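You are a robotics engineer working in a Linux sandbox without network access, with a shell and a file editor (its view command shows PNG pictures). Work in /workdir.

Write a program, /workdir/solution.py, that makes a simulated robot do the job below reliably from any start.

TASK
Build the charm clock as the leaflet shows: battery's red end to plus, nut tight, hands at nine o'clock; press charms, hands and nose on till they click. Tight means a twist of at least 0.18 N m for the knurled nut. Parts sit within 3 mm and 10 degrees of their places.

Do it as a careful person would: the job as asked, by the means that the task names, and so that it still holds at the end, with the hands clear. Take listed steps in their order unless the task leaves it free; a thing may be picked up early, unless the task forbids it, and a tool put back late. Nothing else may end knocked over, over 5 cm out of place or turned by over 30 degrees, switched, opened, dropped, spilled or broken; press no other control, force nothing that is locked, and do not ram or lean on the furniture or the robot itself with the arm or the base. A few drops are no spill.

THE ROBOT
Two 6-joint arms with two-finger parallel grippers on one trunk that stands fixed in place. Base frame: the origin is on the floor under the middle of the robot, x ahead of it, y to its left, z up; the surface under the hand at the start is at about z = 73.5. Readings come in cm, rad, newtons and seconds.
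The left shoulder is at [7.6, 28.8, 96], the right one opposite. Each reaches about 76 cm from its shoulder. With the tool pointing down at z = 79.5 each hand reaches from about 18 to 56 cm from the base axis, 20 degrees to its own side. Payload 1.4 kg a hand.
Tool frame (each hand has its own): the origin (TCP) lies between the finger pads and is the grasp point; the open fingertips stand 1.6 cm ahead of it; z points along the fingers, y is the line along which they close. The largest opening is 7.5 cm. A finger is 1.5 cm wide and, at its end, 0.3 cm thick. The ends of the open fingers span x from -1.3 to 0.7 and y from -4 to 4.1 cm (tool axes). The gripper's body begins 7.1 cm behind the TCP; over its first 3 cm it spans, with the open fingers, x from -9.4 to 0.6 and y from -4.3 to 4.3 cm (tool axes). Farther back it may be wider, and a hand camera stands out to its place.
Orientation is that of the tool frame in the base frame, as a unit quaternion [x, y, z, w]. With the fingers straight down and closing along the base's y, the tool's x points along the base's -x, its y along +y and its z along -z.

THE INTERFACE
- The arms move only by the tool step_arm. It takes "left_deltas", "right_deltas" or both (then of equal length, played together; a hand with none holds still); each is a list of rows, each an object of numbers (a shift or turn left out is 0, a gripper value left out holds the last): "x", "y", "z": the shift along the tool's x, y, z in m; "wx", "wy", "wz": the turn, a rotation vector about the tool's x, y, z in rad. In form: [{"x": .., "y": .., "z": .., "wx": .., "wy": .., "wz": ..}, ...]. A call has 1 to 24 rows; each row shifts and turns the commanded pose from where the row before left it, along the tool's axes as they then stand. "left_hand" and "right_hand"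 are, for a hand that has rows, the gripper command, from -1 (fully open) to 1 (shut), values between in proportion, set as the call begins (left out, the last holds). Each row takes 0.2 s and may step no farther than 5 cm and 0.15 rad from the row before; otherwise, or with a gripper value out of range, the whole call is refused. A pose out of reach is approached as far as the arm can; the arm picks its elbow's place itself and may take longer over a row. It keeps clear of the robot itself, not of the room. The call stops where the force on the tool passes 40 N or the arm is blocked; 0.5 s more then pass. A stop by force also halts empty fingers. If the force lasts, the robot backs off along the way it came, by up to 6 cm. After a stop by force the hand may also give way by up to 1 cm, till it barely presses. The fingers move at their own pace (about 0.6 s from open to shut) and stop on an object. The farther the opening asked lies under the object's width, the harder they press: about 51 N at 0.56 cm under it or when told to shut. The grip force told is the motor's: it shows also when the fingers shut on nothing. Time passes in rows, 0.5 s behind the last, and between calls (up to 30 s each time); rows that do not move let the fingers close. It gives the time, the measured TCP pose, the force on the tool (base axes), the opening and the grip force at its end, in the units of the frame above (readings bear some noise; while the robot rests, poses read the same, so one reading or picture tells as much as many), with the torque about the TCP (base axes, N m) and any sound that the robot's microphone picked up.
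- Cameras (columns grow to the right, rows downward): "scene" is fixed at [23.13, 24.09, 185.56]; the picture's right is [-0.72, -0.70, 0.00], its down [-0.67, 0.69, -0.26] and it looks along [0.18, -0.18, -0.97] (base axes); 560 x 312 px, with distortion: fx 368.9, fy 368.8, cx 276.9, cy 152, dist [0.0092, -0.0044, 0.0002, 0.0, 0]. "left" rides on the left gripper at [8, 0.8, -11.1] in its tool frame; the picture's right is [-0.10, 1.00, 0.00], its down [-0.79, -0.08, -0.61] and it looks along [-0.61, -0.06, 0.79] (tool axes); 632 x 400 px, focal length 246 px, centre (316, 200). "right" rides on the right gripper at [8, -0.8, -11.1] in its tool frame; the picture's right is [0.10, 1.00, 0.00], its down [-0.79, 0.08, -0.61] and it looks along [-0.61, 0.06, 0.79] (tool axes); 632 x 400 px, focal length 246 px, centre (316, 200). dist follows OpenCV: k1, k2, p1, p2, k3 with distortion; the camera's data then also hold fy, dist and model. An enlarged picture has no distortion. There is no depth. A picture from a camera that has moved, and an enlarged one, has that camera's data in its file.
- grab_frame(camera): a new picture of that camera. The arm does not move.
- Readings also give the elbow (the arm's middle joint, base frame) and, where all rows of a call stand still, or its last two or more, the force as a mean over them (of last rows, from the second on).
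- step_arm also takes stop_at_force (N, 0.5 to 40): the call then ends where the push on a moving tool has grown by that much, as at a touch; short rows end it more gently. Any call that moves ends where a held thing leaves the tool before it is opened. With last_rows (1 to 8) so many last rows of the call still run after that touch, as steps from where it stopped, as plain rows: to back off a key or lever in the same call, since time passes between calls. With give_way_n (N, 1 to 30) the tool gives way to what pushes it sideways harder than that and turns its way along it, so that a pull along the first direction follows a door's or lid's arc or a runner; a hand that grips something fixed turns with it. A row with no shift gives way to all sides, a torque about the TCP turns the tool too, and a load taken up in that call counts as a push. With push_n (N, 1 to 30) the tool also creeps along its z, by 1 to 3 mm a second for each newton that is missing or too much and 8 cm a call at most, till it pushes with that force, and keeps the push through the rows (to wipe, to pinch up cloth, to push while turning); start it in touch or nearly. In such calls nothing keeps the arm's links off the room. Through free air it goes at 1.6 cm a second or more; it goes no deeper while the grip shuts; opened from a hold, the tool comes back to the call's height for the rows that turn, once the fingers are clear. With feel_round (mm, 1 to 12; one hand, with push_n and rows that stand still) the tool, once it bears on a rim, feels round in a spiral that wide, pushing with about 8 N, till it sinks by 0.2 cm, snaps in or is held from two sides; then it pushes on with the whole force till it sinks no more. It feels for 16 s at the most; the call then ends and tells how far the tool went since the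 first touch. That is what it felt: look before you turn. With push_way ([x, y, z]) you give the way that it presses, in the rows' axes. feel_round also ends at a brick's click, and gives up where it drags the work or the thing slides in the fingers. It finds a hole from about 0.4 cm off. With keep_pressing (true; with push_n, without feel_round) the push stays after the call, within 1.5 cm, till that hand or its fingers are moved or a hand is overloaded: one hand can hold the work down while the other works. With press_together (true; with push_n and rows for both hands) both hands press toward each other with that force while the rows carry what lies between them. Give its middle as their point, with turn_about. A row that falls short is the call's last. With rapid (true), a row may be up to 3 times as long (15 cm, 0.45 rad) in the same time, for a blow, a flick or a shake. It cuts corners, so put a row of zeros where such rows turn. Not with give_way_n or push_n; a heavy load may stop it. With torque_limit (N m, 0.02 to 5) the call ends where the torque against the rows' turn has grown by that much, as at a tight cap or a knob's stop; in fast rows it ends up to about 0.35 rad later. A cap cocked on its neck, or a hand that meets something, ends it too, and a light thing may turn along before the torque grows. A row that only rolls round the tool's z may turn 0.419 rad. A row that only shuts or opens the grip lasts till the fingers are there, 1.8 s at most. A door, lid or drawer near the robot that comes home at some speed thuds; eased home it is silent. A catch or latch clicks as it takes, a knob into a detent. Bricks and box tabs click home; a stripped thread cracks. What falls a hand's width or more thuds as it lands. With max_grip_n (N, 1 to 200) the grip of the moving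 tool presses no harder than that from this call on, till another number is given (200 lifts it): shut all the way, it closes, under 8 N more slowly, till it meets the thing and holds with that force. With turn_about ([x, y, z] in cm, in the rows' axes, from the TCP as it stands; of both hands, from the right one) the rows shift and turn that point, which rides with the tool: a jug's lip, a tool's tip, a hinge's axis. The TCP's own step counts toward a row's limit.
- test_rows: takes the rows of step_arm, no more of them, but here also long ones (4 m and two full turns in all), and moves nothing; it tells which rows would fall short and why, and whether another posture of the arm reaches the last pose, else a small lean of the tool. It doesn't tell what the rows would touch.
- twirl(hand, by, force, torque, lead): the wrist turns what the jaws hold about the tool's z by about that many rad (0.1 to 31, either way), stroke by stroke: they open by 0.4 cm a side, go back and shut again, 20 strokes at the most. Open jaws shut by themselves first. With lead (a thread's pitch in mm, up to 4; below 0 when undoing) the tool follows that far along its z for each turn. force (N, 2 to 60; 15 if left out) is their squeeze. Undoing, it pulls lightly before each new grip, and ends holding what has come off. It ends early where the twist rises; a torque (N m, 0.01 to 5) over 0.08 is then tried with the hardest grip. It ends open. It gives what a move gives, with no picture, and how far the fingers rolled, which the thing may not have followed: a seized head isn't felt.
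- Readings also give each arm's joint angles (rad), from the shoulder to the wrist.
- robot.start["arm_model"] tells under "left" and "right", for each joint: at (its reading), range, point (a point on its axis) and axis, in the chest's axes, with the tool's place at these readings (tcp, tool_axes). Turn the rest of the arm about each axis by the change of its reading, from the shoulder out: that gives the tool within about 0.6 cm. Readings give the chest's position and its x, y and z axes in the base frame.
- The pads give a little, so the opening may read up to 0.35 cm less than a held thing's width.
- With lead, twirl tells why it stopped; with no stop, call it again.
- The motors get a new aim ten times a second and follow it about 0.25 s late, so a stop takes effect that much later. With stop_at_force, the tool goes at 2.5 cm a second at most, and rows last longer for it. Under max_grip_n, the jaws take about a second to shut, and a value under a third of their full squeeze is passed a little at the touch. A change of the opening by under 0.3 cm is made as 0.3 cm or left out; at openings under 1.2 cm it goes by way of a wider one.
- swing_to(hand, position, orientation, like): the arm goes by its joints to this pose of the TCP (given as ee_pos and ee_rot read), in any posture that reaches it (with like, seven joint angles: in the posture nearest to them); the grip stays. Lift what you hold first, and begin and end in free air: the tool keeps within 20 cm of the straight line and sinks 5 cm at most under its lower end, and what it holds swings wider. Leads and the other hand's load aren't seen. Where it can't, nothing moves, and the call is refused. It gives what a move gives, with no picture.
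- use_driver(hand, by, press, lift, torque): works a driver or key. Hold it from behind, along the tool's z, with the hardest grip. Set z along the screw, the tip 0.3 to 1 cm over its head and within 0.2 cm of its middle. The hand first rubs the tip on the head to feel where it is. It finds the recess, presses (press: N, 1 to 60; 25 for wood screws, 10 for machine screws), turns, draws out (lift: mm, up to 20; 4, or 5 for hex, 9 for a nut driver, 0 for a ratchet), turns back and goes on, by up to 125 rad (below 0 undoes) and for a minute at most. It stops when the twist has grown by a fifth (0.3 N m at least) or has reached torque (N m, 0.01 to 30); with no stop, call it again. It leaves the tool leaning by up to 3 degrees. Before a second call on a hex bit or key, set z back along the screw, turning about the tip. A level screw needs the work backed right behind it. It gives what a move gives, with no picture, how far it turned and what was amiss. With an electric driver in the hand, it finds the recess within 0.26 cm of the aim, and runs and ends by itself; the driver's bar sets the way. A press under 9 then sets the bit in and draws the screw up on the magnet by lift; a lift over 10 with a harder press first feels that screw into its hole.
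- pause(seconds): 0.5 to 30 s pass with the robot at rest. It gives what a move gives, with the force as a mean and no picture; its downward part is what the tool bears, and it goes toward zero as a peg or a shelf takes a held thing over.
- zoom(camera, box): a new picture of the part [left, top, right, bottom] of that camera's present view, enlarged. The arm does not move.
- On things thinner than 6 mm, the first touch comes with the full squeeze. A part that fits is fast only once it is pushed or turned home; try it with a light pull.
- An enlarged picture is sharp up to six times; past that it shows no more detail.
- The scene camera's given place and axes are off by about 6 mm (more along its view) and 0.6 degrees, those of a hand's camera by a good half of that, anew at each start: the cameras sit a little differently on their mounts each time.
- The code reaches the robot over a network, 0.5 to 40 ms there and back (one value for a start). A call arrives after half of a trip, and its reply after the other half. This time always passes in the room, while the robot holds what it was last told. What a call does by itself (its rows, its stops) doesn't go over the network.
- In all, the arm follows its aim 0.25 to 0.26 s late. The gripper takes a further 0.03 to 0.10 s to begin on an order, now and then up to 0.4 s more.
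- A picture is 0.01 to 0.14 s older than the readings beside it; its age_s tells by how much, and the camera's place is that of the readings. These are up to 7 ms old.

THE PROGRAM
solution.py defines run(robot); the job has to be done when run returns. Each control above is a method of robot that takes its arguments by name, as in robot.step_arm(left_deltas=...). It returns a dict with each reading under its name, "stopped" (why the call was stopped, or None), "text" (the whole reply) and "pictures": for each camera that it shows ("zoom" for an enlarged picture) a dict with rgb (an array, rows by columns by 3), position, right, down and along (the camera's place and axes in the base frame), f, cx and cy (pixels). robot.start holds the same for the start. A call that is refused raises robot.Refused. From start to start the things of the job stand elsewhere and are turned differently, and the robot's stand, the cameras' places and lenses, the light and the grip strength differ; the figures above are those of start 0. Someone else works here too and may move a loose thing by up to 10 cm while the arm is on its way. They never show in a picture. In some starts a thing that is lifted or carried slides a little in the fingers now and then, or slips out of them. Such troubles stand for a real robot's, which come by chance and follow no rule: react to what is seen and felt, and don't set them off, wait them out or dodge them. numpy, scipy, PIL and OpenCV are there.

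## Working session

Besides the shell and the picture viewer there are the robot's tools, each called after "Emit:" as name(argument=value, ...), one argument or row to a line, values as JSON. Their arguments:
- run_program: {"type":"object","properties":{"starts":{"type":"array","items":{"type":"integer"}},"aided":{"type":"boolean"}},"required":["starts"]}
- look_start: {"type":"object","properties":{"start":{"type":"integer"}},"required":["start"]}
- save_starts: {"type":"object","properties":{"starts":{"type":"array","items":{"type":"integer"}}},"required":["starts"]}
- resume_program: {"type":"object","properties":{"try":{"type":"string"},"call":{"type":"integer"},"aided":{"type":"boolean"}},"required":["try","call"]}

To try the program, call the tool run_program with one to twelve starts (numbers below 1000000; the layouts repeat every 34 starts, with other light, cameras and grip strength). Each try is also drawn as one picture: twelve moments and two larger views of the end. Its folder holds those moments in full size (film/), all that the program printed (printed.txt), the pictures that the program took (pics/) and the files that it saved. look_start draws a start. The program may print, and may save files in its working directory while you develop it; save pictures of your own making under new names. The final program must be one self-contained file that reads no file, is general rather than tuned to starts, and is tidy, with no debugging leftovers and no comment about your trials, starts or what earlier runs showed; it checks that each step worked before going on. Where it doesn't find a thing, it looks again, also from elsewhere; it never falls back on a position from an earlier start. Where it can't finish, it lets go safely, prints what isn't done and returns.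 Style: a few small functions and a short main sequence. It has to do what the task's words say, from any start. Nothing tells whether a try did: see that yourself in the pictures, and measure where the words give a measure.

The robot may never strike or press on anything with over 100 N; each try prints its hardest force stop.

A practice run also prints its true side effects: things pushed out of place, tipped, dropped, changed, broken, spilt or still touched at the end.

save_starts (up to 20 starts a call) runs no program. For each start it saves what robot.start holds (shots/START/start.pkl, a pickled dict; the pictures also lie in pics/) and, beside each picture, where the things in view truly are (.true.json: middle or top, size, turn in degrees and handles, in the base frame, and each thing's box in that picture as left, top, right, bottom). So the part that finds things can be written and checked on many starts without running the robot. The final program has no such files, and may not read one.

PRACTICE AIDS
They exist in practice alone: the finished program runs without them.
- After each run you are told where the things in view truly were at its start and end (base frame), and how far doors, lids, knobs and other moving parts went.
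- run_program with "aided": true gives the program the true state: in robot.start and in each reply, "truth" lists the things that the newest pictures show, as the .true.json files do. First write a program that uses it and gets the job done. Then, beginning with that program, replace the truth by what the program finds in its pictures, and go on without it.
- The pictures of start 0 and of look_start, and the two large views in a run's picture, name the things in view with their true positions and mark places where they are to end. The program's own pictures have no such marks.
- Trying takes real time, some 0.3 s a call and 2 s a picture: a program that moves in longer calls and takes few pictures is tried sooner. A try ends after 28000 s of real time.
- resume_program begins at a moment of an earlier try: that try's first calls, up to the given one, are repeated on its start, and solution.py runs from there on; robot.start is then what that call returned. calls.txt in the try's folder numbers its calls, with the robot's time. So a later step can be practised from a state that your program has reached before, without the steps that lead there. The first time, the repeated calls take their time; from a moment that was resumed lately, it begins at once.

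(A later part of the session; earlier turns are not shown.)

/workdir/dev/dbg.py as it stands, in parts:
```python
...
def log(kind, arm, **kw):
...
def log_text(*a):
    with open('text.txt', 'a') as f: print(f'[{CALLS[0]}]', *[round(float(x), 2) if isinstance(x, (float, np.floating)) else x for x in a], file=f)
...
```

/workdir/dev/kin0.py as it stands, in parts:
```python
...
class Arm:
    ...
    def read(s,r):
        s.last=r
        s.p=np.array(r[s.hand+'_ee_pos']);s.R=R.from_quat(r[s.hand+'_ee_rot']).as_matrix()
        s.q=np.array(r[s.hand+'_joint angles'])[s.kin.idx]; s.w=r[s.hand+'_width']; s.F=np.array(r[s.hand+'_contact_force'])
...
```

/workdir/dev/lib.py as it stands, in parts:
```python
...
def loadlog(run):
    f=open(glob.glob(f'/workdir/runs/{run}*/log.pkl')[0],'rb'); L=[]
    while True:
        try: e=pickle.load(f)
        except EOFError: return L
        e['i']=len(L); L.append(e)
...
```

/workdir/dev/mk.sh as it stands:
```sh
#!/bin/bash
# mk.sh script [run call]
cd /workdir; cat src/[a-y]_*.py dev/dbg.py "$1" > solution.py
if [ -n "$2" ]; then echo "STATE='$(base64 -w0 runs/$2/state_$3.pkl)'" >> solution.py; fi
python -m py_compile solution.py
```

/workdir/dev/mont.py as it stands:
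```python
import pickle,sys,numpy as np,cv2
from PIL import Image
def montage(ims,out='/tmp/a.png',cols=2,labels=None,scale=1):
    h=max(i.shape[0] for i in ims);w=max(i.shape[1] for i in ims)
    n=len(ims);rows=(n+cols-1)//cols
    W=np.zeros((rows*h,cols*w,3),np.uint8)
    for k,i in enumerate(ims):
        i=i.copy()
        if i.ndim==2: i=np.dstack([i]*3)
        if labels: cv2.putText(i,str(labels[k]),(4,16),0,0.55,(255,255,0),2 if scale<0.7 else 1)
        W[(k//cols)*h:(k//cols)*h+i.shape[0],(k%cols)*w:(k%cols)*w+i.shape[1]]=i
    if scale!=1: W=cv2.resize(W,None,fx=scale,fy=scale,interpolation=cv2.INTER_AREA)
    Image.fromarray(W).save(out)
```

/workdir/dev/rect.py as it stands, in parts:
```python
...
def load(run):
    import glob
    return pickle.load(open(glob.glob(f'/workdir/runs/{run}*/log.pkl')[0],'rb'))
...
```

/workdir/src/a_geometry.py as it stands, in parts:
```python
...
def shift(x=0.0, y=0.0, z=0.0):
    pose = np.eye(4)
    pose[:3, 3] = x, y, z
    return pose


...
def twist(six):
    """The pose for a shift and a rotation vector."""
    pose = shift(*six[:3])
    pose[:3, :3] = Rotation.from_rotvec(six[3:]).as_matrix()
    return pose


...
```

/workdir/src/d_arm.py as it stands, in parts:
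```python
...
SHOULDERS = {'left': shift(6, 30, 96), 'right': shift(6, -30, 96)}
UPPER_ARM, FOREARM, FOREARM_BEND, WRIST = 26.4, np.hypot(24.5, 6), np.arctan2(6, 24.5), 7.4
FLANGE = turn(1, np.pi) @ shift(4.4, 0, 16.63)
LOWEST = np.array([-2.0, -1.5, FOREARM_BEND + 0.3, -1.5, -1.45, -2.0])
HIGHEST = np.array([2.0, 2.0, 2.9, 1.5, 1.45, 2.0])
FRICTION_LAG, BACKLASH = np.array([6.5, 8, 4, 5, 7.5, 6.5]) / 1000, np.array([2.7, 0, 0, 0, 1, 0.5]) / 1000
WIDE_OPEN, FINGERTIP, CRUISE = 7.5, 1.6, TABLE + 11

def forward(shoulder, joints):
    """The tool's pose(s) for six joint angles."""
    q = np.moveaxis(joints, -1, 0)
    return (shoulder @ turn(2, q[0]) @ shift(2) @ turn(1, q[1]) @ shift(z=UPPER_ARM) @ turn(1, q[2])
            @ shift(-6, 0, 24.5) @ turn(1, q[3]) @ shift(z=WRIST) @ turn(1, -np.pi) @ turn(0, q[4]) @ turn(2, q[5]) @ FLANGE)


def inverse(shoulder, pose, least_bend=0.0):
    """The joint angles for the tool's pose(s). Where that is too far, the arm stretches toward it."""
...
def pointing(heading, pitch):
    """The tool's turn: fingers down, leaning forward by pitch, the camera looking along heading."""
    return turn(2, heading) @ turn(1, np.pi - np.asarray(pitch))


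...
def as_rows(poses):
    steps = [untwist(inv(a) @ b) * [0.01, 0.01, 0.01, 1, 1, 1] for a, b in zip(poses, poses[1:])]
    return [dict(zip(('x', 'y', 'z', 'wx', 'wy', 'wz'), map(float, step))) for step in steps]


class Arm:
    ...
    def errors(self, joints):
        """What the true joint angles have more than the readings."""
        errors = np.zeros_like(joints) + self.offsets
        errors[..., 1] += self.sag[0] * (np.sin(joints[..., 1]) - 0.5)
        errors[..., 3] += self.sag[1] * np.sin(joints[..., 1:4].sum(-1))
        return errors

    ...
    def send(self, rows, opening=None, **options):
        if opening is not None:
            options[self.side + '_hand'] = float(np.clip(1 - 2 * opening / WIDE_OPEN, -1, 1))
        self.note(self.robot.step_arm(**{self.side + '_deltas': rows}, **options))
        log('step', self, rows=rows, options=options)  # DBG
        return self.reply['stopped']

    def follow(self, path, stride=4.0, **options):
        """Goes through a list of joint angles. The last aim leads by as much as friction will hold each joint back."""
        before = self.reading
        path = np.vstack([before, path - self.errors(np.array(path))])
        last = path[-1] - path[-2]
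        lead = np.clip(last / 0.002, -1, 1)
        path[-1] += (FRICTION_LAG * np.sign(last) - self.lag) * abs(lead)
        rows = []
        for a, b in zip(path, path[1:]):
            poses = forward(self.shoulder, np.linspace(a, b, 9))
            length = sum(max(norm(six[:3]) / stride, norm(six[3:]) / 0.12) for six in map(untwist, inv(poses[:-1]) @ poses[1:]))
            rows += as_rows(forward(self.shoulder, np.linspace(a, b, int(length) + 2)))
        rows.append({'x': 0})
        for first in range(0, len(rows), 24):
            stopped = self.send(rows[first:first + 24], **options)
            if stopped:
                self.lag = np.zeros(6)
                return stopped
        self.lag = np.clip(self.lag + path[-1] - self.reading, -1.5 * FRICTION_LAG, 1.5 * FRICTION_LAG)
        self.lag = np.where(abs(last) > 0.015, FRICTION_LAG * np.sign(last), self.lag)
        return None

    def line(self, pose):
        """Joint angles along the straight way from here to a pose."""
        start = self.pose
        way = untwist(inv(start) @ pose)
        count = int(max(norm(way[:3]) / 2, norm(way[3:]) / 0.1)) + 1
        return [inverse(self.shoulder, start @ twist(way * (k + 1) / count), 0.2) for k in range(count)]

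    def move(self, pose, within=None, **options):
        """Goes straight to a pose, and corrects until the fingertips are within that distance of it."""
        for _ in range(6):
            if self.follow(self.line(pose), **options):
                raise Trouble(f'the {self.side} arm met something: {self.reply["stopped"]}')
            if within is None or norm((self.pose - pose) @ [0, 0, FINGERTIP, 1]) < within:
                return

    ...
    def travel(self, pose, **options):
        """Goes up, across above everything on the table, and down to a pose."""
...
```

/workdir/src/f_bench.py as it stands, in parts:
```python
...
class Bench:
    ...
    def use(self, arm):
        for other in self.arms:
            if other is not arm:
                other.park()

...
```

View /tmp/a.png

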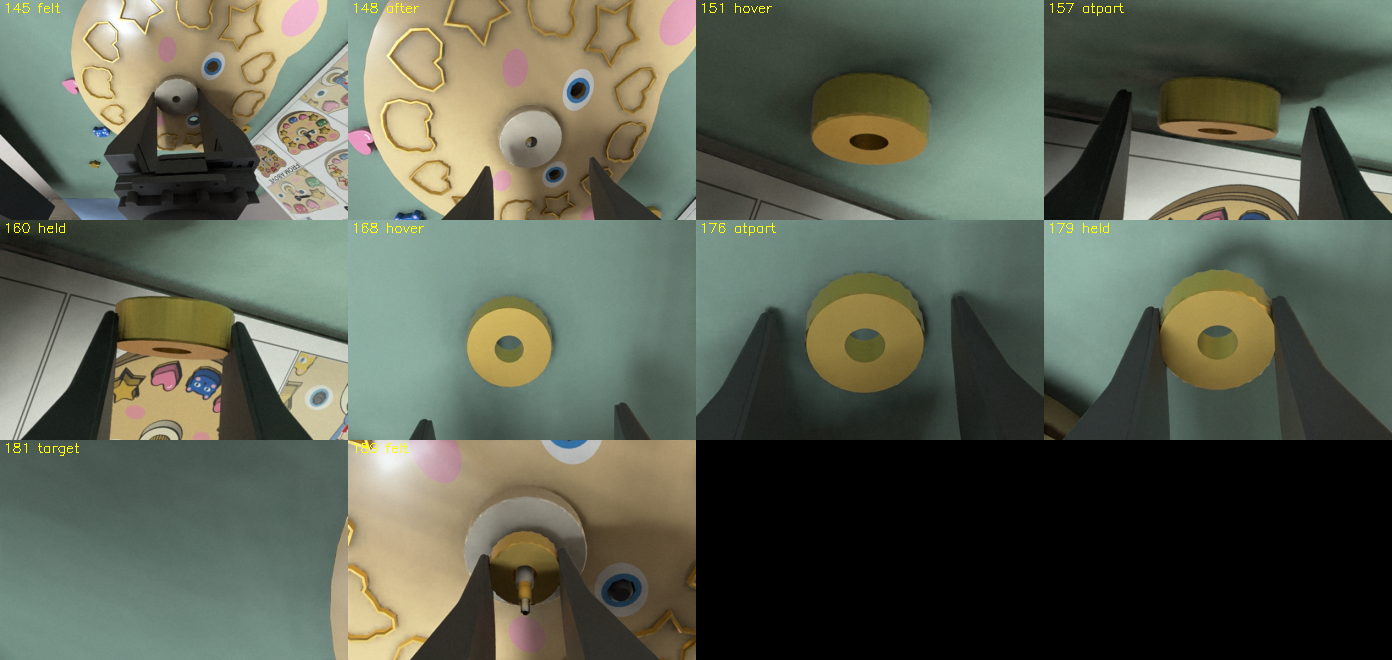

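```bash
cd /workdir/dev; cat > t6.py <<'EOF'
from lib import *
np.set_printoptions(precision=1)
def readpose(r,side):
    P=shift(*r[side+'_ee_pos']);P[:3,:3]=Rotation.from_quat(r[side+'_ee_rot']).as_matrix(); return P
L=loadlog('012_start2')+loadlog('013_start2'); st=pickle.load(open('/workdir/shots/2/start.pkl','rb'))
side='left'; C=readpose(st,side); S=SHOULDERS[side]; pc=pr=inverse(S,C)
for e in L:
    if e['kind']=='step' and e['side']==side:
        for r in e['rows']: C=C@twist(np.array([r.get(k,0) for k in ('x','y','z','wx','wy','wz')])*[100,100,100,1,1,1])
        R=readpose(e['reply'],side)
        if 'now the measured' in e['reply']['text']: C=R
        c,r=inverse(S,C),inverse(S,R)
        if 92<=e['call']<=114 or 130<=e['call']<=140 or 168<=e['call']: print(e['call'],'dc',1000*(c-pc),'dr',1000*(r-pr),'c-r',1000*(c-r))
        pc,pr=c,r
EOF
python t6.py; cat e3.py e4.py | head -50
```

```text
92 dc [-1273.6  1049.9  -890.8  -468.7    28.2    80.6] dr [-1267.2  1006.6  -868.2  -470.9    18.2    71.3] c-r [ 0.4 19.1 -2.8  4.4  4.9  2. ]
94 dc [ 17.8  60.9  25.8 -66.1 -18.8 -30.9] dr [ 12.7  62.9  24.8 -61.4  -7.1 -24.7] c-r [ 5.5 17.1 -1.8 -0.3 -6.8 -4.2]
95 dc [ 10.   14.3  10.6 -29.4  -0.1 -10. ] dr [ 12.2  19.8   7.9 -19.6  -3.4 -11.3] c-r [  3.3  11.5   1.  -10.   -3.5  -3. ]
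96 dc [  0.5 -16.4   1.2 -10.6  14.    8.2] dr [  1.7   0.2  -1.7 -10.4   3.4   1.4] c-r [  2.1  -5.1   3.9 -10.2   7.1   3.9]
97 dc [-4.  -2.   1.9  1.9  0.6  2.5] dr [-1.7 -0.   0.1  0.   0.6  1.6] c-r [-0.2 -7.1  5.8 -8.3  7.   4.7]
98 dc [-3.  -2.   1.9  1.5 -2.  -4.6] dr [-2.9 -0.3  1.4 -4.9  1.2  0.6] c-r [-0.2 -8.7  6.2 -1.9  3.9 -0.4]
99 dc [-2.2 -1.7  0.6  6.7 -9.1 -4.5] dr [-1.   0.5 -1.3  2.6 -2.6 -2.5] c-r [ -1.3 -10.9   8.1   2.2  -2.7  -2.5]
100 dc [-0.8 -2.2  1.9  0.1 -1.9  0.9] dr [-0.5  0.2 -0.9  0.7  0.2  0.5] c-r [ -1.6 -13.4  10.9   1.6  -4.8  -2.1]
102 dc [0. 0. 0. 0. 0. 0.] dr [ 2.3  0.5 -1.3  4.2 -5.2 -1.2] c-r [ -3.9 -13.8  12.1  -2.5   0.4  -0.9]
103 dc [  0.3 -46.9 -71.1 110.9  -0.   -0.1] dr [ -0.8 -32.6 -67.9 116.7   0.4   1.1] c-r [ -2.9 -28.2   9.   -8.4   0.   -2.1]
105 dc [-418.  -480.1  942.1 -347.5 -256.1 -930.5] dr [-418.5 -514.5  943.  -350.4 -252.1 -926.7] c-r [-2.4  6.3  8.1 -5.5 -4.  -6. ]
108 dc [ -2.9  30.8   9.7 -31.4 -11.6  -2.2] dr [ -3.5  30.   10.  -31.1  -6.4  -0.9] c-r [-1.8  7.   7.9 -5.7 -9.3 -7.2]
109 dc [11.8  4.7 -8.3 21.  -8.8 -0.8] dr [ 5.8  2.3 -1.5  7.2 -8.3 -2.8] c-r [ 4.1  9.5  1.1  8.1 -9.8 -5.2]
110 dc [ 0.   0.  -1.8  1.1 -0.5 12.9] dr [-0.7  0.6  5.1 -0.3 -0.3  5.8] c-r [ 4.9  8.8 -5.8  9.4 -9.9  1.8]
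111 dc [  0.    0.4  -7.    1.3  -0.2 -12.4] dr [ 1.1  0.3 -0.9  3.7 -4.  -2.4] c-r [  3.8   8.9 -11.9   7.   -6.2  -8.2]
112 dc [ 0.3  0.2 -6.  -0.1 15.7 -0.3] dr [ 1.9  0.9 -4.   3.1  3.1 -3.8] c-r [  2.1   8.3 -13.8   3.8   6.4  -4.7]
113 dc [ -3.1   0.2  -1.9 -10.1  -0.1  13.3] dr [-0.   0.7 -3.6 -3.5 -0.3  3.7] c-r [ -0.9   7.9 -12.2  -2.7   6.7   4.9]
114 dc [ 0.5 23.1  4.2 -8.1 -8.7 -2.9] dr [ -0.4  30.9  -8.  -10.8  -2.    2. ] c-r [0. 0. 0. 0. 0. 0.]
130 dc [ -778.3   526.  -1207.6   661.9    12.8 -1862.5] dr [ -777.3   489.1 -1183.8   651.3     9.6 -1858. ] c-r [ -5.9  12.8 -41.9  34.    4.9  -7.4]
131 dc [-105.4  106.3  -93.    -3.9    1.2 -254.2] dr [-107.9  107.9 -114.5   11.7   -0.1 -258.5] c-r [ -3.4  11.2 -20.3  18.4   6.2  -3.1]
133 dc [  2.7   3.9  19.3 -16.6  -9.3   3.1] dr [  3.2   4.8  37.4 -24.3  -4.1   1.6] c-r [ -3.9  10.3 -38.4  26.1   0.9  -1.6]
134 dc [  2.1   1.6 -29.5  19.3  -3.   -0.5] dr [ -1.    6.3 -38.   21.8   0.   -0.8] c-r [ -0.8   5.6 -29.9  23.6  -2.   -1.3]
135 dc [  1.7 -16.9  27.9 -11.6  -2.9  -0.4] dr [  1.5  -1.8  19.8 -10.   -8.1  -1.1] c-r [ -0.6  -9.5 -21.8  22.    3.1  -0.6]
136 dc [ 1.4  0.2 -5.1 -0.9 10.8  4.1] dr [ 1.4  4.4 -2.   3.6  2.   1.5] c-r [ -0.5 -13.7 -24.9  17.4  12.    2. ]
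137 dc [ 1.1 -4.3  2.5 -4.7  3.3  0.6] dr [-0.1 -3.   3.1 -4.1  2.  -0. ] c-r [  0.6 -15.1 -25.4  16.9  13.2   2.6]
138 dc [ 0.8 -1.2 -7.1 -0.4 -4.7  0.6] dr [-0.2  0.8 -8.1 -0.7  0.1  1.7] c-r [  1.7 -17.  -24.4  17.2   8.4   1.5]
139 dc [0. 0. 0. 0. 0. 0.] dr [ -1.  -10.4  49.8 -63.4   6.   -2.4] c-r [  2.7  -6.6 -74.2  80.6   2.4   4. ]
140 dc [0. 0. 0. 0. 0. 0.] dr [  3.  -19.2  35.  -27.9  -1.8   5.7] c-r [  -0.3   12.6 -109.2  108.4    4.3   -1.7]
169 dc [ -19.4   63.8   57.3 -103.3   -0.6   36.5] dr [-10.4  87.9  26.6 -90.5  -3.8  29.2] c-r [-17.9 -90.9 -36.9 140.9   0.4  17.3]
170 dc [ 12.9  13.5  17.5 -39.2   4.2 -12.9] dr [  6.   18.8  16.2 -40.5   3.   -4.2] c-r [-11.  -96.2 -35.5 142.2   1.6   8.6]
171 dc [  0.2  -7.3 -11.2  13.7  -1.3  -0. ] dr [-0.6 -1.6  0.9  4.6 -0.9 -1.3] c-r [ -10.2 -101.9  -47.7  151.3    1.3    9.9]
172 dc [ 0.2  2.4 -1.  -8.8 -0.9 -0.5] dr [-0.4 -0.6  1.5 -4.8  1.   2.3] c-r [ -9.5 -98.9 -50.3 147.3  -0.6   7.1]
173 dc [ 0.2  3.7 -2.5  8.1 -0.8  0.5] dr [-0.8  0.  -0.   0.   0.1  0.8] c-r [ -8.5 -95.3 -52.8 155.4  -1.5   6.7]
174 dc [ 0.2  1.9 -3.   0.4 -0.6 -0.2] dr [ 0.8 -0.   0.  -0.  -0.1 -0.8] c-r [ -9.1 -93.4 -55.8 155.9  -2.    7.3]
175 dc [ 0.2  1.1 -3.2  0.6 -0.4 -0.2] dr [ 0.3 -0.3 -0.4  0.8 -0.  -0.3] c-r [ -9.2 -91.9 -58.6 155.7  -2.3   7.4]
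177 dc [0. 0. 0. 0. 0. 0.] dr [ 0.3  0.2 -0.5  0.2  0.   1.7] c-r [ -9.5 -92.1 -58.1 155.5  -2.4   5.7]
178 dc [  0.2 -90.6 -62.5 136.2   0.1  -0.2] dr [  1.9 -87.2 -31.2 117.9  -2.1  -3.8] c-r [-11.1 -95.5 -89.5 173.8  -0.1   9.3]
180 dc [ -343.2   413.   -893.5   493.5     4.9 -1284.8] dr [ -341.5   295.3  -794.    481.4     1.5 -1272.9] c-r [ -12.8   22.3 -188.9  185.9    3.3   -2.7]
182 dc [-13.9   3.4  40.3 -31.3  10.5  -5.1] dr [-14.6  15.2  16.9 -14.5   4.6  -6.5] c-r [ -12.1   10.4 -165.5  169.2    9.2   -1.3]
183 dc [ 12.9   0.5   8.1 -10.   -9.6  -0.2] dr [  6.1   6.5   2.5 -10.6  -2.6  -0.5] c-r [  -5.3    4.4 -159.8  169.7    2.3   -1. ]
184 dc [  0.1 -11.8  -7.   13.   -0.   -0.3] dr [-0.2  0.7 -2.7 16.2  1.5  0.4] c-r [  -5.    -8.  -164.1  166.6    0.8   -1.7]
185 dc [  0.1  -1.3   4.4 -12.2  -0.   -0.1] dr [ -0.   -2.    3.3 -19.8  -0.5  -0.3] c-r [  -4.9   -7.4 -163.1  174.2    1.2   -1.6]
186 dc [ 0.1 -0.   0.1 10.   0.  -0. ] dr [ 0.7  1.6  3.9  2.7 -0.   1.1] c-r [  -5.4   -9.  -166.9  181.4    1.3   -2.7]
187 dc [ -0.    2.  -12.2   2.1  -0.    0.1] dr [-1.2 -1.6  4.   1.3  0.9 -4.8] c-r [  -4.2   -5.4 -183.1  182.2    0.4    2.2]
188 dc [  -2.3   54.9  215.4 -262.1   19.1   11.1] dr [ -6.6  49.5  32.3 -79.9  19.5  13.3] c-r [0. 0. 0. 0. 0. 0.]
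def run(robot):
    L=Arm(robot,'left');Rr=Arm(robot,'right')
    Rr.go([30,-25,95],tool(0.5))
    L.go([36,10,92],tool(0),grip=1);L.go([36,10,92],tool(0))
    M=tool(np.pi/2,np.radians(60))
    for y in (-6,):
        Rr.go([36,-15,92],M);r=Rr.go([36,y,92],M);print(r['text'])
    pic=Rr.snap(tag='side');Rr.snap(boxat(proj(pic,L.p+[0,0,1]),4),tag='side')
    LOG.append(dict(kind='L',p=L.p,R=L.R))
    L.go([36,10,92],tool(-np.pi/2),grip=0.5)
    pic=Rr.snap(tag='front');Rr.snap(boxat(proj(pic,L.p+[0,0,1]),4),tag='front')
    LOG.append(dict(kind='L',p=L.p,R=L.R))
    L.go([36,20,92],tool(0),grip=-1)
    pic=Rr.snap(tag='far');Rr.snap(boxat(proj(pic,L.p+[0,0,8]),2),tag='far')
    LOG.append(dict(kind='L',p=L.p,R=L.R))
    Rr.go([36,-25,92],tool(0))
    for x in (28,26,25,24,22):
        r=robot.test_rows(right_deltas=rows(Rr.p,Rr.R,[x,-20,76],tool(0)))
        print(x,{k:v for k,v in r.items() if k!='pictures'})
    save()
import pickle
def run(robot):
    LOG=[]
    for side,targets in (('left',[tool(46,0,84,-0.6,0.2),tool(58,0,84,-0.5,0.6)]),('right',[tool(45,-20,84,0.5,0.1)])):
        r=robot.start if side=='left' else r
        aim=read_pose(r,side); qa=inverse(side,aim)
        def go(q,n,still=1,tag=''):
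            nonlocal qa,r
            P=forward(side,np.linspace(qa,q,n+1))
            r=robot.step_arm(**{side+'_deltas':as_rows(P)+[{'x':0}]*still}); qa=q
            LOG.append(dict(side=side,tag=tag,aim=q,q=inverse(side,read_pose(r,side)),raw=r[side+'_joint angles'],F=r[side+'_contact_force'],T=r[side+'_wrist_torque'],t=r['time'],pose=read_pose(r,side)))
        for T in targets:
            q0=inverse(side,T); go(q0,14,tag='big')
            for sgn in (1,-1,1):
                for k in range(10): go(qa+sgn*np.array([.002,.002,.002,.005,.005,.005]),1,tag='ramp')
            rng=np.random.default_rng(0)
            for k in range(20): go(q0+rng.normal(size=6)*[.01,.01,.02,.03,.03,.03],2,tag='rand')
            for k in range(3): go(qa,1,tag='still')
        go(inverse(side,tool(18,52 if side=='left' else -52,100,1 if side=='left' else -1)),24,0)
    z=robot.zoom(camera='left',box=[100,100,300,200]); print(z.keys()); print(z['text'][-300:]); print({k:(v if k!='rgb' else v.shape) for k,v in z['pictures']['zoom'].items()})
    print(r['pictures'].keys())
    pickle.dump(LOG,open('log.pkl','wb'))
```

```bash
cd /workdir/dev; cat > t6.py <<'EOF'
from lib import *
np.set_printoptions(precision=1)
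def readpose(r,side):
    P=shift(*r[side+'_ee_pos']);P[:3,:3]=Rotation.from_quat(r[side+'_ee_rot']).as_matrix(); return P
for run in ('012_start2','012_start17'):
  L=loadlog(run)
  for side in ('left','right'):
    D=[];E=[]
    for e in L:
        if e['kind']=='step' and e['side']==side:
            r=e['reply']; raw=np.delete(r[side+'_joint angles'],2); q=inverse(SHOULDERS[side],readpose(r,side))
            q2=raw*[-1,1,1,1,1,1]-[0,0,0,0,np.pi/2,0]
            D.append(np.r_[q,raw]); 
    D=np.array(D); q,raw=D[:,:6],D[:,6:]
    sg=np.sign([np.corrcoef(q[:,i],raw[:,i])[0,1] for i in range(6)]); d=q-raw*sg
    print(run,side,sg,1000*d.mean(0),1000*d.std(0))
L=loadlog('012_start2')
for e in L:
    if e['kind']=='step' and 93<e['call']<114: print(e['call'],e['reply']['left_joint angles'],e['reply']['left_ee_pos'],e['reply']['left_ee_rot'],e['reply']['left_contact_force'])
EOF
python t6.py
```

```text
012_start2 left [-1.  1.  1.  1.  1.  1.] [    0.      0.2    -0.1     0.1 -1571.     -0.2] [0.6 1.  1.9 1.6 1.  1.1]
012_start2 right [ 1.  1.  1.  1. -1. -1.] [   0.1   -0.4    0.5   -0.3 1570.6   -0.1] [0.6 1.4 2.9 2.4 1.2 1.2]
012_start17 left [-1.  1.  1.  1.  1.  1.] [   -0.1     0.2    -0.2     0.2 -1570.6     0.4] [0.7 1.2 2.  1.9 1.  1.1]
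012_start17 right [ 1.  1.  1.  1. -1. -1.] [  -0.2   -0.2    0.3    0.1 1570.9    0.2] [0.8 1.3 2.3 1.6 1.  0.9]
94 [0.223, 1.162, 0.0, 0.871, 0.735, 1.602, 0.038] [60.26, 18.05, 77.02] [0.088, 0.978, -0.009, 0.187] [0.4, -0.1, 0.6]
95 [0.211, 1.183, 0.0, 0.873, 0.719, 1.599, 0.028] [60.25, 18.74, 75.82] [0.088, 0.979, -0.008, 0.183] [-0.7, 0.4, 1.5]
96 [0.209, 1.182, 0.0, 0.876, 0.705, 1.604, 0.03] [60.57, 18.82, 75.91] [0.086, 0.978, -0.007, 0.189] [0.0, -0.4, -0.4]
97 [0.211, 1.182, 0.0, 0.874, 0.705, 1.604, 0.03] [60.55, 18.73, 75.91] [0.086, 0.978, -0.007, 0.189] [0.9, -0.2, 0.1]
98 [0.213, 1.183, 0.0, 0.874, 0.702, 1.604, 0.03] [60.6, 18.57, 75.91] [0.087, 0.978, -0.007, 0.191] [1.7, -0.5, -0.5]
99 [0.215, 1.182, 0.0, 0.874, 0.703, 1.602, 0.028] [60.55, 18.49, 75.91] [0.089, 0.978, -0.008, 0.19] [0.7, -0.6, 0.6]
100 [0.215, 1.183, 0.0, 0.874, 0.703, 1.602, 0.028] [60.55, 18.46, 75.92] [0.089, 0.978, -0.008, 0.19] [1.2, -0.5, -1.2]
102 [0.213, 1.182, 0.0, 0.876, 0.705, 1.597, 0.028] [60.49, 18.52, 75.91] [0.089, 0.978, -0.01, 0.188] [-0.1, 0.7, -0.3]
103 [0.215, 1.148, 0.0, 0.808, 0.822, 1.597, 0.028] [60.25, 18.53, 79.11] [0.089, 0.979, -0.009, 0.18] [-3.1, 0.5, -0.9]
105 [0.632, 0.637, 0.0, 1.747, 0.475, 1.346, -0.899] [40.51, 4.25, 79.39] [0.693, 0.698, -0.092, 0.154] [0.8, -0.4, 1.1]
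108 [0.635, 0.665, 0.0, 1.758, 0.443, 1.339, -0.901] [40.24, 4.13, 78.04] [0.695, 0.697, -0.096, 0.15] [-0.8, 1.1, 1.0]
109 [0.63, 0.667, 0.0, 1.759, 0.447, 1.332, -0.902] [40.19, 4.31, 77.96] [0.694, 0.698, -0.1, 0.147] [0.0, 0.0, 0.7]
110 [0.63, 0.67, 0.0, 1.759, 0.452, 1.328, -0.899] [39.98, 4.4, 77.81] [0.692, 0.7, -0.101, 0.144] [-0.5, 1.3, 0.1]
111 [0.63, 0.67, 0.0, 1.759, 0.456, 1.326, -0.899] [39.93, 4.42, 77.81] [0.693, 0.7, -0.103, 0.143] [-1.1, 0.3, 0.3]
112 [0.628, 0.668, 0.0, 1.758, 0.456, 1.33, -0.902] [40.08, 4.49, 77.86] [0.693, 0.699, -0.101, 0.143] [0.5, -0.4, 0.1]
113 [0.628, 0.672, 0.0, 1.752, 0.456, 1.328, -0.901] [40.23, 4.36, 77.93] [0.692, 0.7, -0.101, 0.146] [-0.9, 0.9, -0.2]
```

```bash
cd /workdir; python - <<'EOF'
s=open('src/d_arm.py').read()
a=s.index('    def follow('); b=s.index('    def line(')
s=s[:a]+'''    def follow(self, path, stride=4.0, **options):
        """Goes through a list of joint angles. The last aim leads by as much as friction will hold each joint back."""
        path = np.vstack([self.reading, np.clip(path - self.errors(np.array(path)), LOWEST, HIGHEST)])
        last = path[-1] - path[-2]
        way, far = np.sign(last), abs(last) > 0.015
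        friction = FRICTION_LAG + LOADED_LAG * abs(np.sin(path[-1, 1]))
        slack = friction - self.lag * way
        aims = path + self.lag
        aims[-1] += way * np.where(far, slack, np.maximum(slack, 0.001) * np.clip(abs(last) / 0.002, 0, 1) ** 2)
        rows = []
        for a, b in zip(aims, aims[1:]):
            poses = forward(self.shoulder, np.linspace(a, b, 9))
            length = sum(max(norm(six[:3]) / stride, norm(six[3:]) / 0.12) for six in map(untwist, inv(poses[:-1]) @ poses[1:]))
            rows += as_rows(forward(self.shoulder, np.linspace(a, b, int(length) + 2)))
        rows.append({'x': 0})
        for first in range(0, len(rows), 24):
            if self.send(rows[first:first + 24], **options):
                return self.reply['stopped']
        self.lag = np.where(far, friction * way, np.clip(aims[-1] - self.reading, -2.5 * friction, 2.5 * friction))
        return None

'''+s[b:]
s=s.replace('''        log('step', self, rows=rows, options=options)  # DBG
''','''        if self.reply['stopped'] or 'now the measured' in self.reply['text']:
            self.lag = np.zeros(6)
        log('step', self, rows=rows, options=options)  # DBG
''')
s=s.replace('''FRICTION_LAG, BACKLASH = np.array([6.5, 8, 4, 5, 7.5, 6.5]) / 1000, np.array([2.7, 0, 0, 0, 1, 0.5]) / 1000
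''','''FRICTION_LAG, LOADED_LAG = np.array([5.5, 4, 6, 6, 7, 6]) / 1000, np.array([0, 10, 0, 0, 0, 0]) / 1000
BACKLASH = np.array([2.7, 0, 0, 0, 1, 0.5]) / 1000
''')
s=s.replace("LOWEST = np.array([-2.0, -1.5, FOREARM_BEND + 0.3,","LOWEST = np.array([-2.0, -1.5, FOREARM_BEND + 0.15,")
open('src/d_arm.py','w').write(s)
EOF
cat > dev/x3.py <<'EOF'
def run(robot):
    r=robot.start
    def down(r): return [float(v) for v in -Rotation.from_quat(r['left_ee_rot']).as_matrix()[2]]
    print(r['left_ee_pos'],r['time'])
    for w in (8,12,12):
        r=robot.step_arm(left_deltas=[{'x':0}]*3,push_n=12,push_way=down(r),feel_round=w)
        print(w,r['left_ee_pos'],r['time'],r['left_contact_force'],[l for l in r['text'].split('\n') if l.startswith(('the ','heard','stopped'))])
        if r['left_ee_pos'][2]<79.5: break
EOF
dev/mk.sh dev/x3.py; head -12 runs/013_start2/calls.txt; tail -2 runs/013_start2/calls.txt
```

```text
1 3.2 s step_arm
2 5.0 s step_arm
3 5.0 s grab_frame
4 8.1 s step_arm
5 9.2 s step_arm
6 9.2 s zoom
7 13.4 s step_arm
8 14.5 s step_arm
9 14.5 s zoom
10 20.2 s step_arm
11 22.4 s step_arm
12 23.4 s step_arm
188 395.0 s step_arm
189 395.0 s zoom
```

Emit:
resume_program(
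  try="013_start2",
  call=139,
)

```text
start 2: the program ran to its end; ended at 271 s after 2 calls; force stops 0; side effects: clock dial is still touched; picture: runs/014_start2/film.png
truly, at the start (base frame, cm): bear face dial middle [37.5, 33.0, 74.3], turned 82.0 degrees; clock battery middle [60.6, 19.0, 74.2], turned -11.0 degrees; knurled nut middle [64.6, -6.8, 73.9], turned -180.0 degrees; red bear charm middle [41.1, -27.7, 74.0], turned 65.0 degrees; pink heart charm middle [30.1, -0.5, 74.0], turned -112.0 degrees; gold star charm middle [45.1, -21.8, 74.0], turned 161.0 degrees; yellow bear charm middle [35.8, -40.2, 74.0], turned 141.0 degrees; gold star charm middle [42.0, -38.7, 74.0], turned 84.0 degrees; pink heart charm middle [55.1, -26.3, 74.0], turned -85.0 degrees; blue bear charm middle [33.2, -11.7, 74.0], turned 18.0 degrees; pink heart charm middle [38.9, -20.2, 74.0], turned -99.0 degrees; gold star charm middle [28.9, -25.9, 74.0], turned 68.0 degrees; green bear charm middle [52.7, -12.2, 74.0], turned -88.0 degrees; gold star charm middle [51.8, -36.5, 74.0], turned -98.0 degrees; pink heart charm middle [38.5, -9.2, 74.0], turned -123.0 degrees; hour hand middle [52.4, -21.5, 73.9], turned 176.0 degrees
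truly, at the end (base frame, cm): bear face dial middle [46.3, 4.7, 77.5], turned -89.0 degrees; knurled nut middle [64.6, -6.8, 73.9], turned -180.0 degrees; red bear charm middle [41.1, -27.7, 74.0], turned 65.0 degrees; pink heart charm middle [30.1, -0.5, 74.0], turned -112.0 degrees; yellow bear charm middle [35.8, -40.2, 74.0], turned 141.0 degrees; gold star charm middle [42.0, -38.7, 74.0], turned 84.0 degrees; pink heart charm middle [55.1, -26.3, 74.0], turned -85.0 degrees; blue bear charm middle [33.2, -11.7, 74.0], turned 18.0 degrees; pink heart charm middle [38.9, -20.2, 74.0], turned -99.0 degrees; gold star charm middle [28.9, -25.9, 74.0], turned 68.0 degrees; green bear charm middle [52.7, -12.2, 74.0], turned -88.0 degrees; gold star charm middle [51.8, -36.5, 74.0], turned -98.0 degrees; hour hand middle [52.4, -21.5, 73.9], turned 176.0 degrees; minute hand middle [62.4, -29.4, 73.9], turned -109.0 degrees; nose cap middle [64.1, -13.5, 74.2], turned 155.0 degrees; clock back middle [46.2, 4.8, 77.7], turned -90.0 degrees
[46.05, 3.76, 83.81] 240.0
8 [46.13, 3.6, 83.7] 256.7 [-4.7, 2.9, 5.9] ['the left tool went since the first touch: [0.14, -0.01, -0.02]']
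12 [46.08, 3.48, 79.2] 271.0 [-0.6, 0.0, 0.2] ['the left tool went since the first touch: [0.05, -0.19, -4.66]', 'stopped in row 3 (left hand): it sank and bears again, or is held from two sides; the commanded pose is now the measured one']
```

```bash
cd /workdir; cat > dev/x4.py <<'EOF'
def err(arm,P): return ((arm.pose-P)@[0,0,1.3,1])[:3]*10
def dither(arm,P,amp,halves,rep):
    q=inverse(arm.shoulder,P); q=q-arm.errors(q)
    F=FRICTION_LAG+LOADED_LAG*abs(np.sin(q[1]))
    centre=q
    sg=np.array([1,1,1,-1,1,1])
    aims=[arm.reading+arm.lag]
    for k in range(halves):
        a=centre+(-1)**k*sg*F*(amp-(amp-0.5)*k/(halves-1))
        aims+= [a]*rep
    aims+=[centre]*2
    arm.send(as_rows(forward(arm.shoulder,np.array(aims))))
    arm.lag=np.zeros(6)
def main(bench,extra):
    rng=np.random.default_rng(0); R={}
    for arm,places in ((bench.arms[0],[(44,8,-0.5,0.0),(56,2,-0.3,0.45)]),(bench.arms[1],[(40,-2,0.9,0.1)])):
      bench.use(arm)
      for x,y,h,p in places:
        P0=shift(x,y,87)@pointing(h,p)
        arm.travel(shift(z=1)@P0)
        for trial in range(6):
            for method in 'ABCD':
                P=shift(*rng.normal(size=2)*0.3,0)@P0
                arm.move(shift(*rng.normal(size=2)*0.5,2.5)@P)
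                E=[]
                if method=='A':
                    arm.move(shift(z=1)@P)
                    for k in range(5): arm.move(P); E.append(err(arm,P))
                elif method=='B':
                    for z in (1.5,1.0,0.6,0.3,0): arm.move(shift(z=z)@P); E.append(err(arm,shift(z=z)@P))
                else:
                    arm.move(P); E.append(err(arm,P))
                    for k in range(3): dither(arm,P,1.8,10,1 if method=='C' else 2); E.append(err(arm,P))
                R.setdefault((x,method),[]).append(E)
    for k,v in R.items(): log_text(k,'rms',np.sqrt((np.array(v)**2).mean(0)).round(1).tolist())
    pickle.dump(R,open('R.pkl','wb'))
EOF
dev/mk.sh dev/x4.py 012_start2 90
```

```text
(no output)
```

Emit:
resume_program(
  try="012_start2",
  call=90,
)

```text
start 2: the program ran to its end; ended at 901 s after 419 calls; force stops 0; side effects: none; picture: runs/015_start2/film.png
truly, at the start (base frame, cm): bear face dial middle [37.5, 33.0, 74.3], turned 82.0 degrees; clock battery middle [60.6, 19.0, 74.2], turned -11.0 degrees; knurled nut middle [64.6, -6.8, 73.9], turned -180.0 degrees; red bear charm middle [41.1, -27.7, 74.0], turned 65.0 degrees; pink heart charm middle [30.1, -0.5, 74.0], turned -112.0 degrees; gold star charm middle [45.1, -21.8, 74.0], turned 161.0 degrees; yellow bear charm middle [35.8, -40.2, 74.0], turned 141.0 degrees; gold star charm middle [42.0, -38.7, 74.0], turned 84.0 degrees; pink heart charm middle [55.1, -26.3, 74.0], turned -85.0 degrees; blue bear charm middle [33.2, -11.7, 74.0], turned 18.0 degrees; pink heart charm middle [38.9, -20.2, 74.0], turned -99.0 degrees; gold star charm middle [28.9, -25.9, 74.0], turned 68.0 degrees; green bear charm middle [52.7, -12.2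, 74.0], turned -88.0 degrees; gold star charm middle [51.8, -36.5, 74.0], turned -98.0 degrees; pink heart charm middle [38.5, -9.2, 74.0], turned -123.0 degrees; hour hand middle [52.4, -21.5, 73.9], turned 176.0 degrees
truly, at the end (base frame, cm): bear face dial middle [37.5, 33.0, 74.3], turned 82.0 degrees; clock battery middle [60.6, 19.0, 74.2], turned -11.0 degrees; knurled nut middle [64.6, -6.8, 73.9], turned -180.0 degrees; red bear charm middle [41.1, -27.7, 74.0], turned 65.0 degrees; pink heart charm middle [30.1, -0.5, 74.0], turned -112.0 degrees; gold star charm middle [45.1, -21.8, 74.0], turned 161.0 degrees; yellow bear charm middle [35.8, -40.2, 74.0], turned 141.0 degrees; gold star charm middle [42.0, -38.7, 74.0], turned 84.0 degrees; pink heart charm middle [55.1, -26.3, 74.0], turned -85.0 degrees; blue bear charm middle [33.2, -11.7, 74.0], turned 18.0 degrees; pink heart charm middle [38.9, -20.2, 74.0], turned -99.0 degrees; gold star charm middle [28.9, -25.9, 74.0], turned 68.0 degrees; green bear charm middle [52.7, -12.2, 74.0], turned -88.0 degrees; gold star charm middle [51.8, -36.5, 74.0], turned -98.0 degrees; pink heart charm middle [38.5, -9.2, 74.0], turned -123.0 degrees; hour hand middle [52.4, -21.5, 73.9], turned 176.0 degrees
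```

```bash
cd /workdir; cat runs/015_start2/text.txt | cut -c1-220; python - <<'EOF'
import pickle,numpy as np
np.set_printoptions(precision=1,suppress=True,linewidth=200)
R=pickle.load(open('/workdir/runs/015_start2/R.pkl','rb'))
for k in [(44,'C'),(44,'D'),(56,'D'),(56,'A')]:
    print(k); print(np.array(R[k]).reshape(6,-1))
EOF
```

```text
[509] (44, 'A') rms [[1.2, 1.4, 3.2], [0.9, 1.2, 3.7], [1.2, 1.3, 2.0], [2.1, 1.3, 1.8], [1.2, 1.3, 1.6]]
[509] (44, 'B') rms [[2.4, 1.9, 6.7], [1.3, 1.1, 3.4], [1.1, 0.9, 1.9], [1.4, 0.9, 1.1], [0.7, 0.2, 1.6]]
[509] (44, 'C') rms [[1.9, 1.1, 4.7], [1.7, 1.1, 3.3], [0.9, 0.5, 1.1], [1.0, 0.5, 1.4]]
[509] (44, 'D') rms [[1.8, 1.0, 4.1], [1.0, 1.5, 2.5], [0.9, 0.6, 1.8], [1.0, 0.8, 2.6]]
[509] (56, 'A') rms [[3.6, 2.3, 10.8], [2.7, 1.8, 7.4], [1.9, 1.2, 6.4], [1.1, 1.1, 4.1], [2.0, 1.0, 5.4]]
[509] (56, 'B') rms [[4.2, 2.7, 9.5], [1.1, 2.3, 7.2], [1.6, 1.5, 3.9], [1.2, 1.0, 4.6], [1.7, 0.7, 5.2]]
[509] (56, 'C') rms [[2.9, 3.3, 5.5], [3.8, 1.0, 7.9], [1.1, 1.0, 4.3], [1.9, 1.3, 6.6]]
[509] (56, 'D') rms [[2.9, 1.7, 5.0], [2.5, 1.5, 5.3], [1.2, 0.7, 5.6], [1.6, 0.9, 3.6]]
[509] (40, 'A') rms [[1.1, 1.8, 2.7], [1.3, 1.8, 1.4], [0.7, 0.8, 1.1], [1.1, 0.9, 1.0], [1.2, 1.4, 1.1]]
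[509] (40, 'B') rms [[3.7, 4.4, 7.6], [2.6, 2.5, 3.2], [1.1, 0.7, 2.4], [1.0, 0.9, 1.5], [0.6, 0.6, 1.7]]
[509] (40, 'C') rms [[1.7, 2.3, 6.1], [1.3, 1.6, 2.5], [0.6, 1.0, 1.4], [0.8, 0.4, 3.0]]
[509] (40, 'D') rms [[4.2, 2.0, 6.6], [1.1, 2.3, 2.3], [0.9, 1.3, 2.1], [1.0, 1.1, 1.9]]
(44, 'C')
[[ 0.5 -0.9  2.1 -1.3  0.3 -2.9 -0.5 -0.4 -0.4 -0.2  0.4 -0.8]
 [-2.9 -0.6 -3.2 -1.4 -1.6  0.2 -0.1 -0.9 -2.   1.2 -0.3  0.6]
 [-0.5 -0.2 -1.9 -0.3  0.  -3.7  0.6 -0.6  0.9 -1.   0.2  0.5]
 [ 0.7 -1.6  6.9 -1.6 -0.3 -3.9 -1.9 -0.2  0.6  0.8 -1.   1.4]
 [ 1.8  0.8 -0.9 -0.6 -0.4  0.9 -0.9 -0.3  0.7 -0.5 -0.6  0. ]
 [ 3.  -1.7  8.1 -3.2  2.  -5.   0.3 -0.2  1.1 -1.8  0.3 -2.9]]
(44, 'D')
[[ 2.2 -1.   5.  -1.   1.2  1.6  1.1 -0.2  3.  -0.5  0.9 -2.3]
 [ 1.2 -1.9  4.4 -0.9  1.9 -2.6  0.2  1.2 -1.   1.6 -0.2  4.2]
 [ 0.5  0.1 -1.5 -1.5  1.9 -2.9  1.2 -0.6  0.9 -0.9  0.4  2.5]
 [-0.6 -1.4 -3.8 -0.8  0.5  3.2  0.8 -0.2  0.6 -0.5  0.9 -1.5]
 [ 2.7 -0.2  5.4 -0.8  2.   1.8  0.4 -0.   0.2  1.  -0.8  1.8]
 [ 2.2  0.1  3.   0.6  1.1  2.1  1.3  0.6  3.  -1.3  1.2 -2.5]]
(56, 'D')
[[ -1.5  -0.4  -3.1  -0.8  -1.    0.9  -0.9   1.4  -0.    2.1   0.4   3.3]
 [ -4.8  -1.1  -3.   -4.9   0.2  -7.4   1.8  -0.9   9.8  -0.1   0.1  -2.2]
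 [  2.3  -0.5   1.2  -3.4   3.   -9.6   2.   -0.    7.5   0.5   1.    4. ]
 [ -0.2  -2.7   1.3  -0.4   0.3  -3.8   0.3  -0.1   4.1  -2.5   1.8  -2.7]
 [ -4.3   2.8 -10.9  -0.8   0.8   1.4   0.1  -0.2   2.1   1.6  -0.5   5. ]
 [  0.3  -0.1   3.2  -1.1   1.8  -1.3   0.7   0.1   3.4  -1.2   0.4  -4. ]]
(56, 'A')
[[ -0.4   2.4 -12.6   1.   -0.2   5.6  -1.   -1.6  -1.7  -1.   -1.5  -1.5  -0.6   0.1   1.6]
 [  1.8   1.    5.6   0.6   0.3   4.7  -1.   -0.1  -5.    0.8  -1.3  -3.6  -2.3   0.4 -10.9]
 [ -2.3   1.8  -8.1   5.6  -3.7  16.   -3.6   1.6 -10.4   0.7  -0.7   1.4  -1.8   0.9  -5.3]
 [  5.6  -1.2  -2.1   1.1  -2.1  -4.5   0.4  -1.    5.3   0.2  -0.9  -1.6  -3.    0.9  -2.9]
 [ -5.2   2.6 -19.3  -1.9   0.   -1.9   2.3  -1.6   8.4  -0.9   0.7  -6.3  -2.    2.   -3.5]
 [ -3.4   3.5  -7.8  -2.1   1.1  -0.3  -0.7   0.2   2.6   2.   -1.3   6.4  -1.1   0.1  -2.5]]
```

```bash
cd /workdir/dev; cat > t6.py <<'EOF'
from lib import *
np.set_printoptions(precision=1)
def readpose(r,side):
    P=shift(*r[side+'_ee_pos']);P[:3,:3]=Rotation.from_quat(r[side+'_ee_rot']).as_matrix(); return P
L=[e for e in loadlog('012_start2') if e['call']<=90]+loadlog('015_start2'); st=pickle.load(open('/workdir/shots/2/start.pkl','rb'))
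side='left'; C=readpose(st,side); S=SHOULDERS[side]; pc=pr=inverse(S,C); D=[]
for e in L:
    if e['kind']=='step' and e['side']==side:
        for r in e['rows']: C=C@twist(np.array([r.get(k,0) for k in ('x','y','z','wx','wy','wz')])*[100,100,100,1,1,1])
        R=readpose(e['reply'],side)
        if 'now the measured' in e['reply']['text']: C=R; print('reset',e['call'])
        c,r=inverse(S,C),inverse(S,R)
        raw=np.delete(e['reply'][side+'_joint angles'],2)*[-1,1,1,1,1,1]-[0,0,0,0,np.pi/2,0]; r=np.where([0,0,1,1,1,1],raw,r)
        if e['call']>92 and len(e['rows'])<6: D.append((R[0,3],c-pr,r-pr,c-pc))
        pc,pr=c,r
im=np.full((2*300,6*300,3),255,np.uint8)
for x,a,b,dc in D:
    if abs(x-44)>3 and abs(x-56)>3: continue
    for j in range(6):
        o=np.array([150+300*j,150+300*(x>50)])
        u=o+np.array([a[j],-(a[j]-b[j])])*1000*[2.5,4]
        if abs(a[j])<0.058: cv2.circle(im,tuple(u.astype(int)),2,(255,0,0) if dc[j]>0 else (0,0,255),-1)
        cv2.line(im,tuple(o-[145,0]),tuple(o+[145,0]),(0,0,0));cv2.line(im,tuple(o-[0,145]),tuple(o+[0,145]),(0,0,0))
        for k in range(-3,4): cv2.line(im,tuple(o+[-4,40*k]),tuple(o+[4,40*k]),(0,0,0)); cv2.line(im,tuple(o+[25*k,-4]),tuple(o+[25*k,4]),(0,0,0))
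cv2.imwrite('/tmp/a.png',im)
EOF
python t6.py
```

```text
(no output)
```

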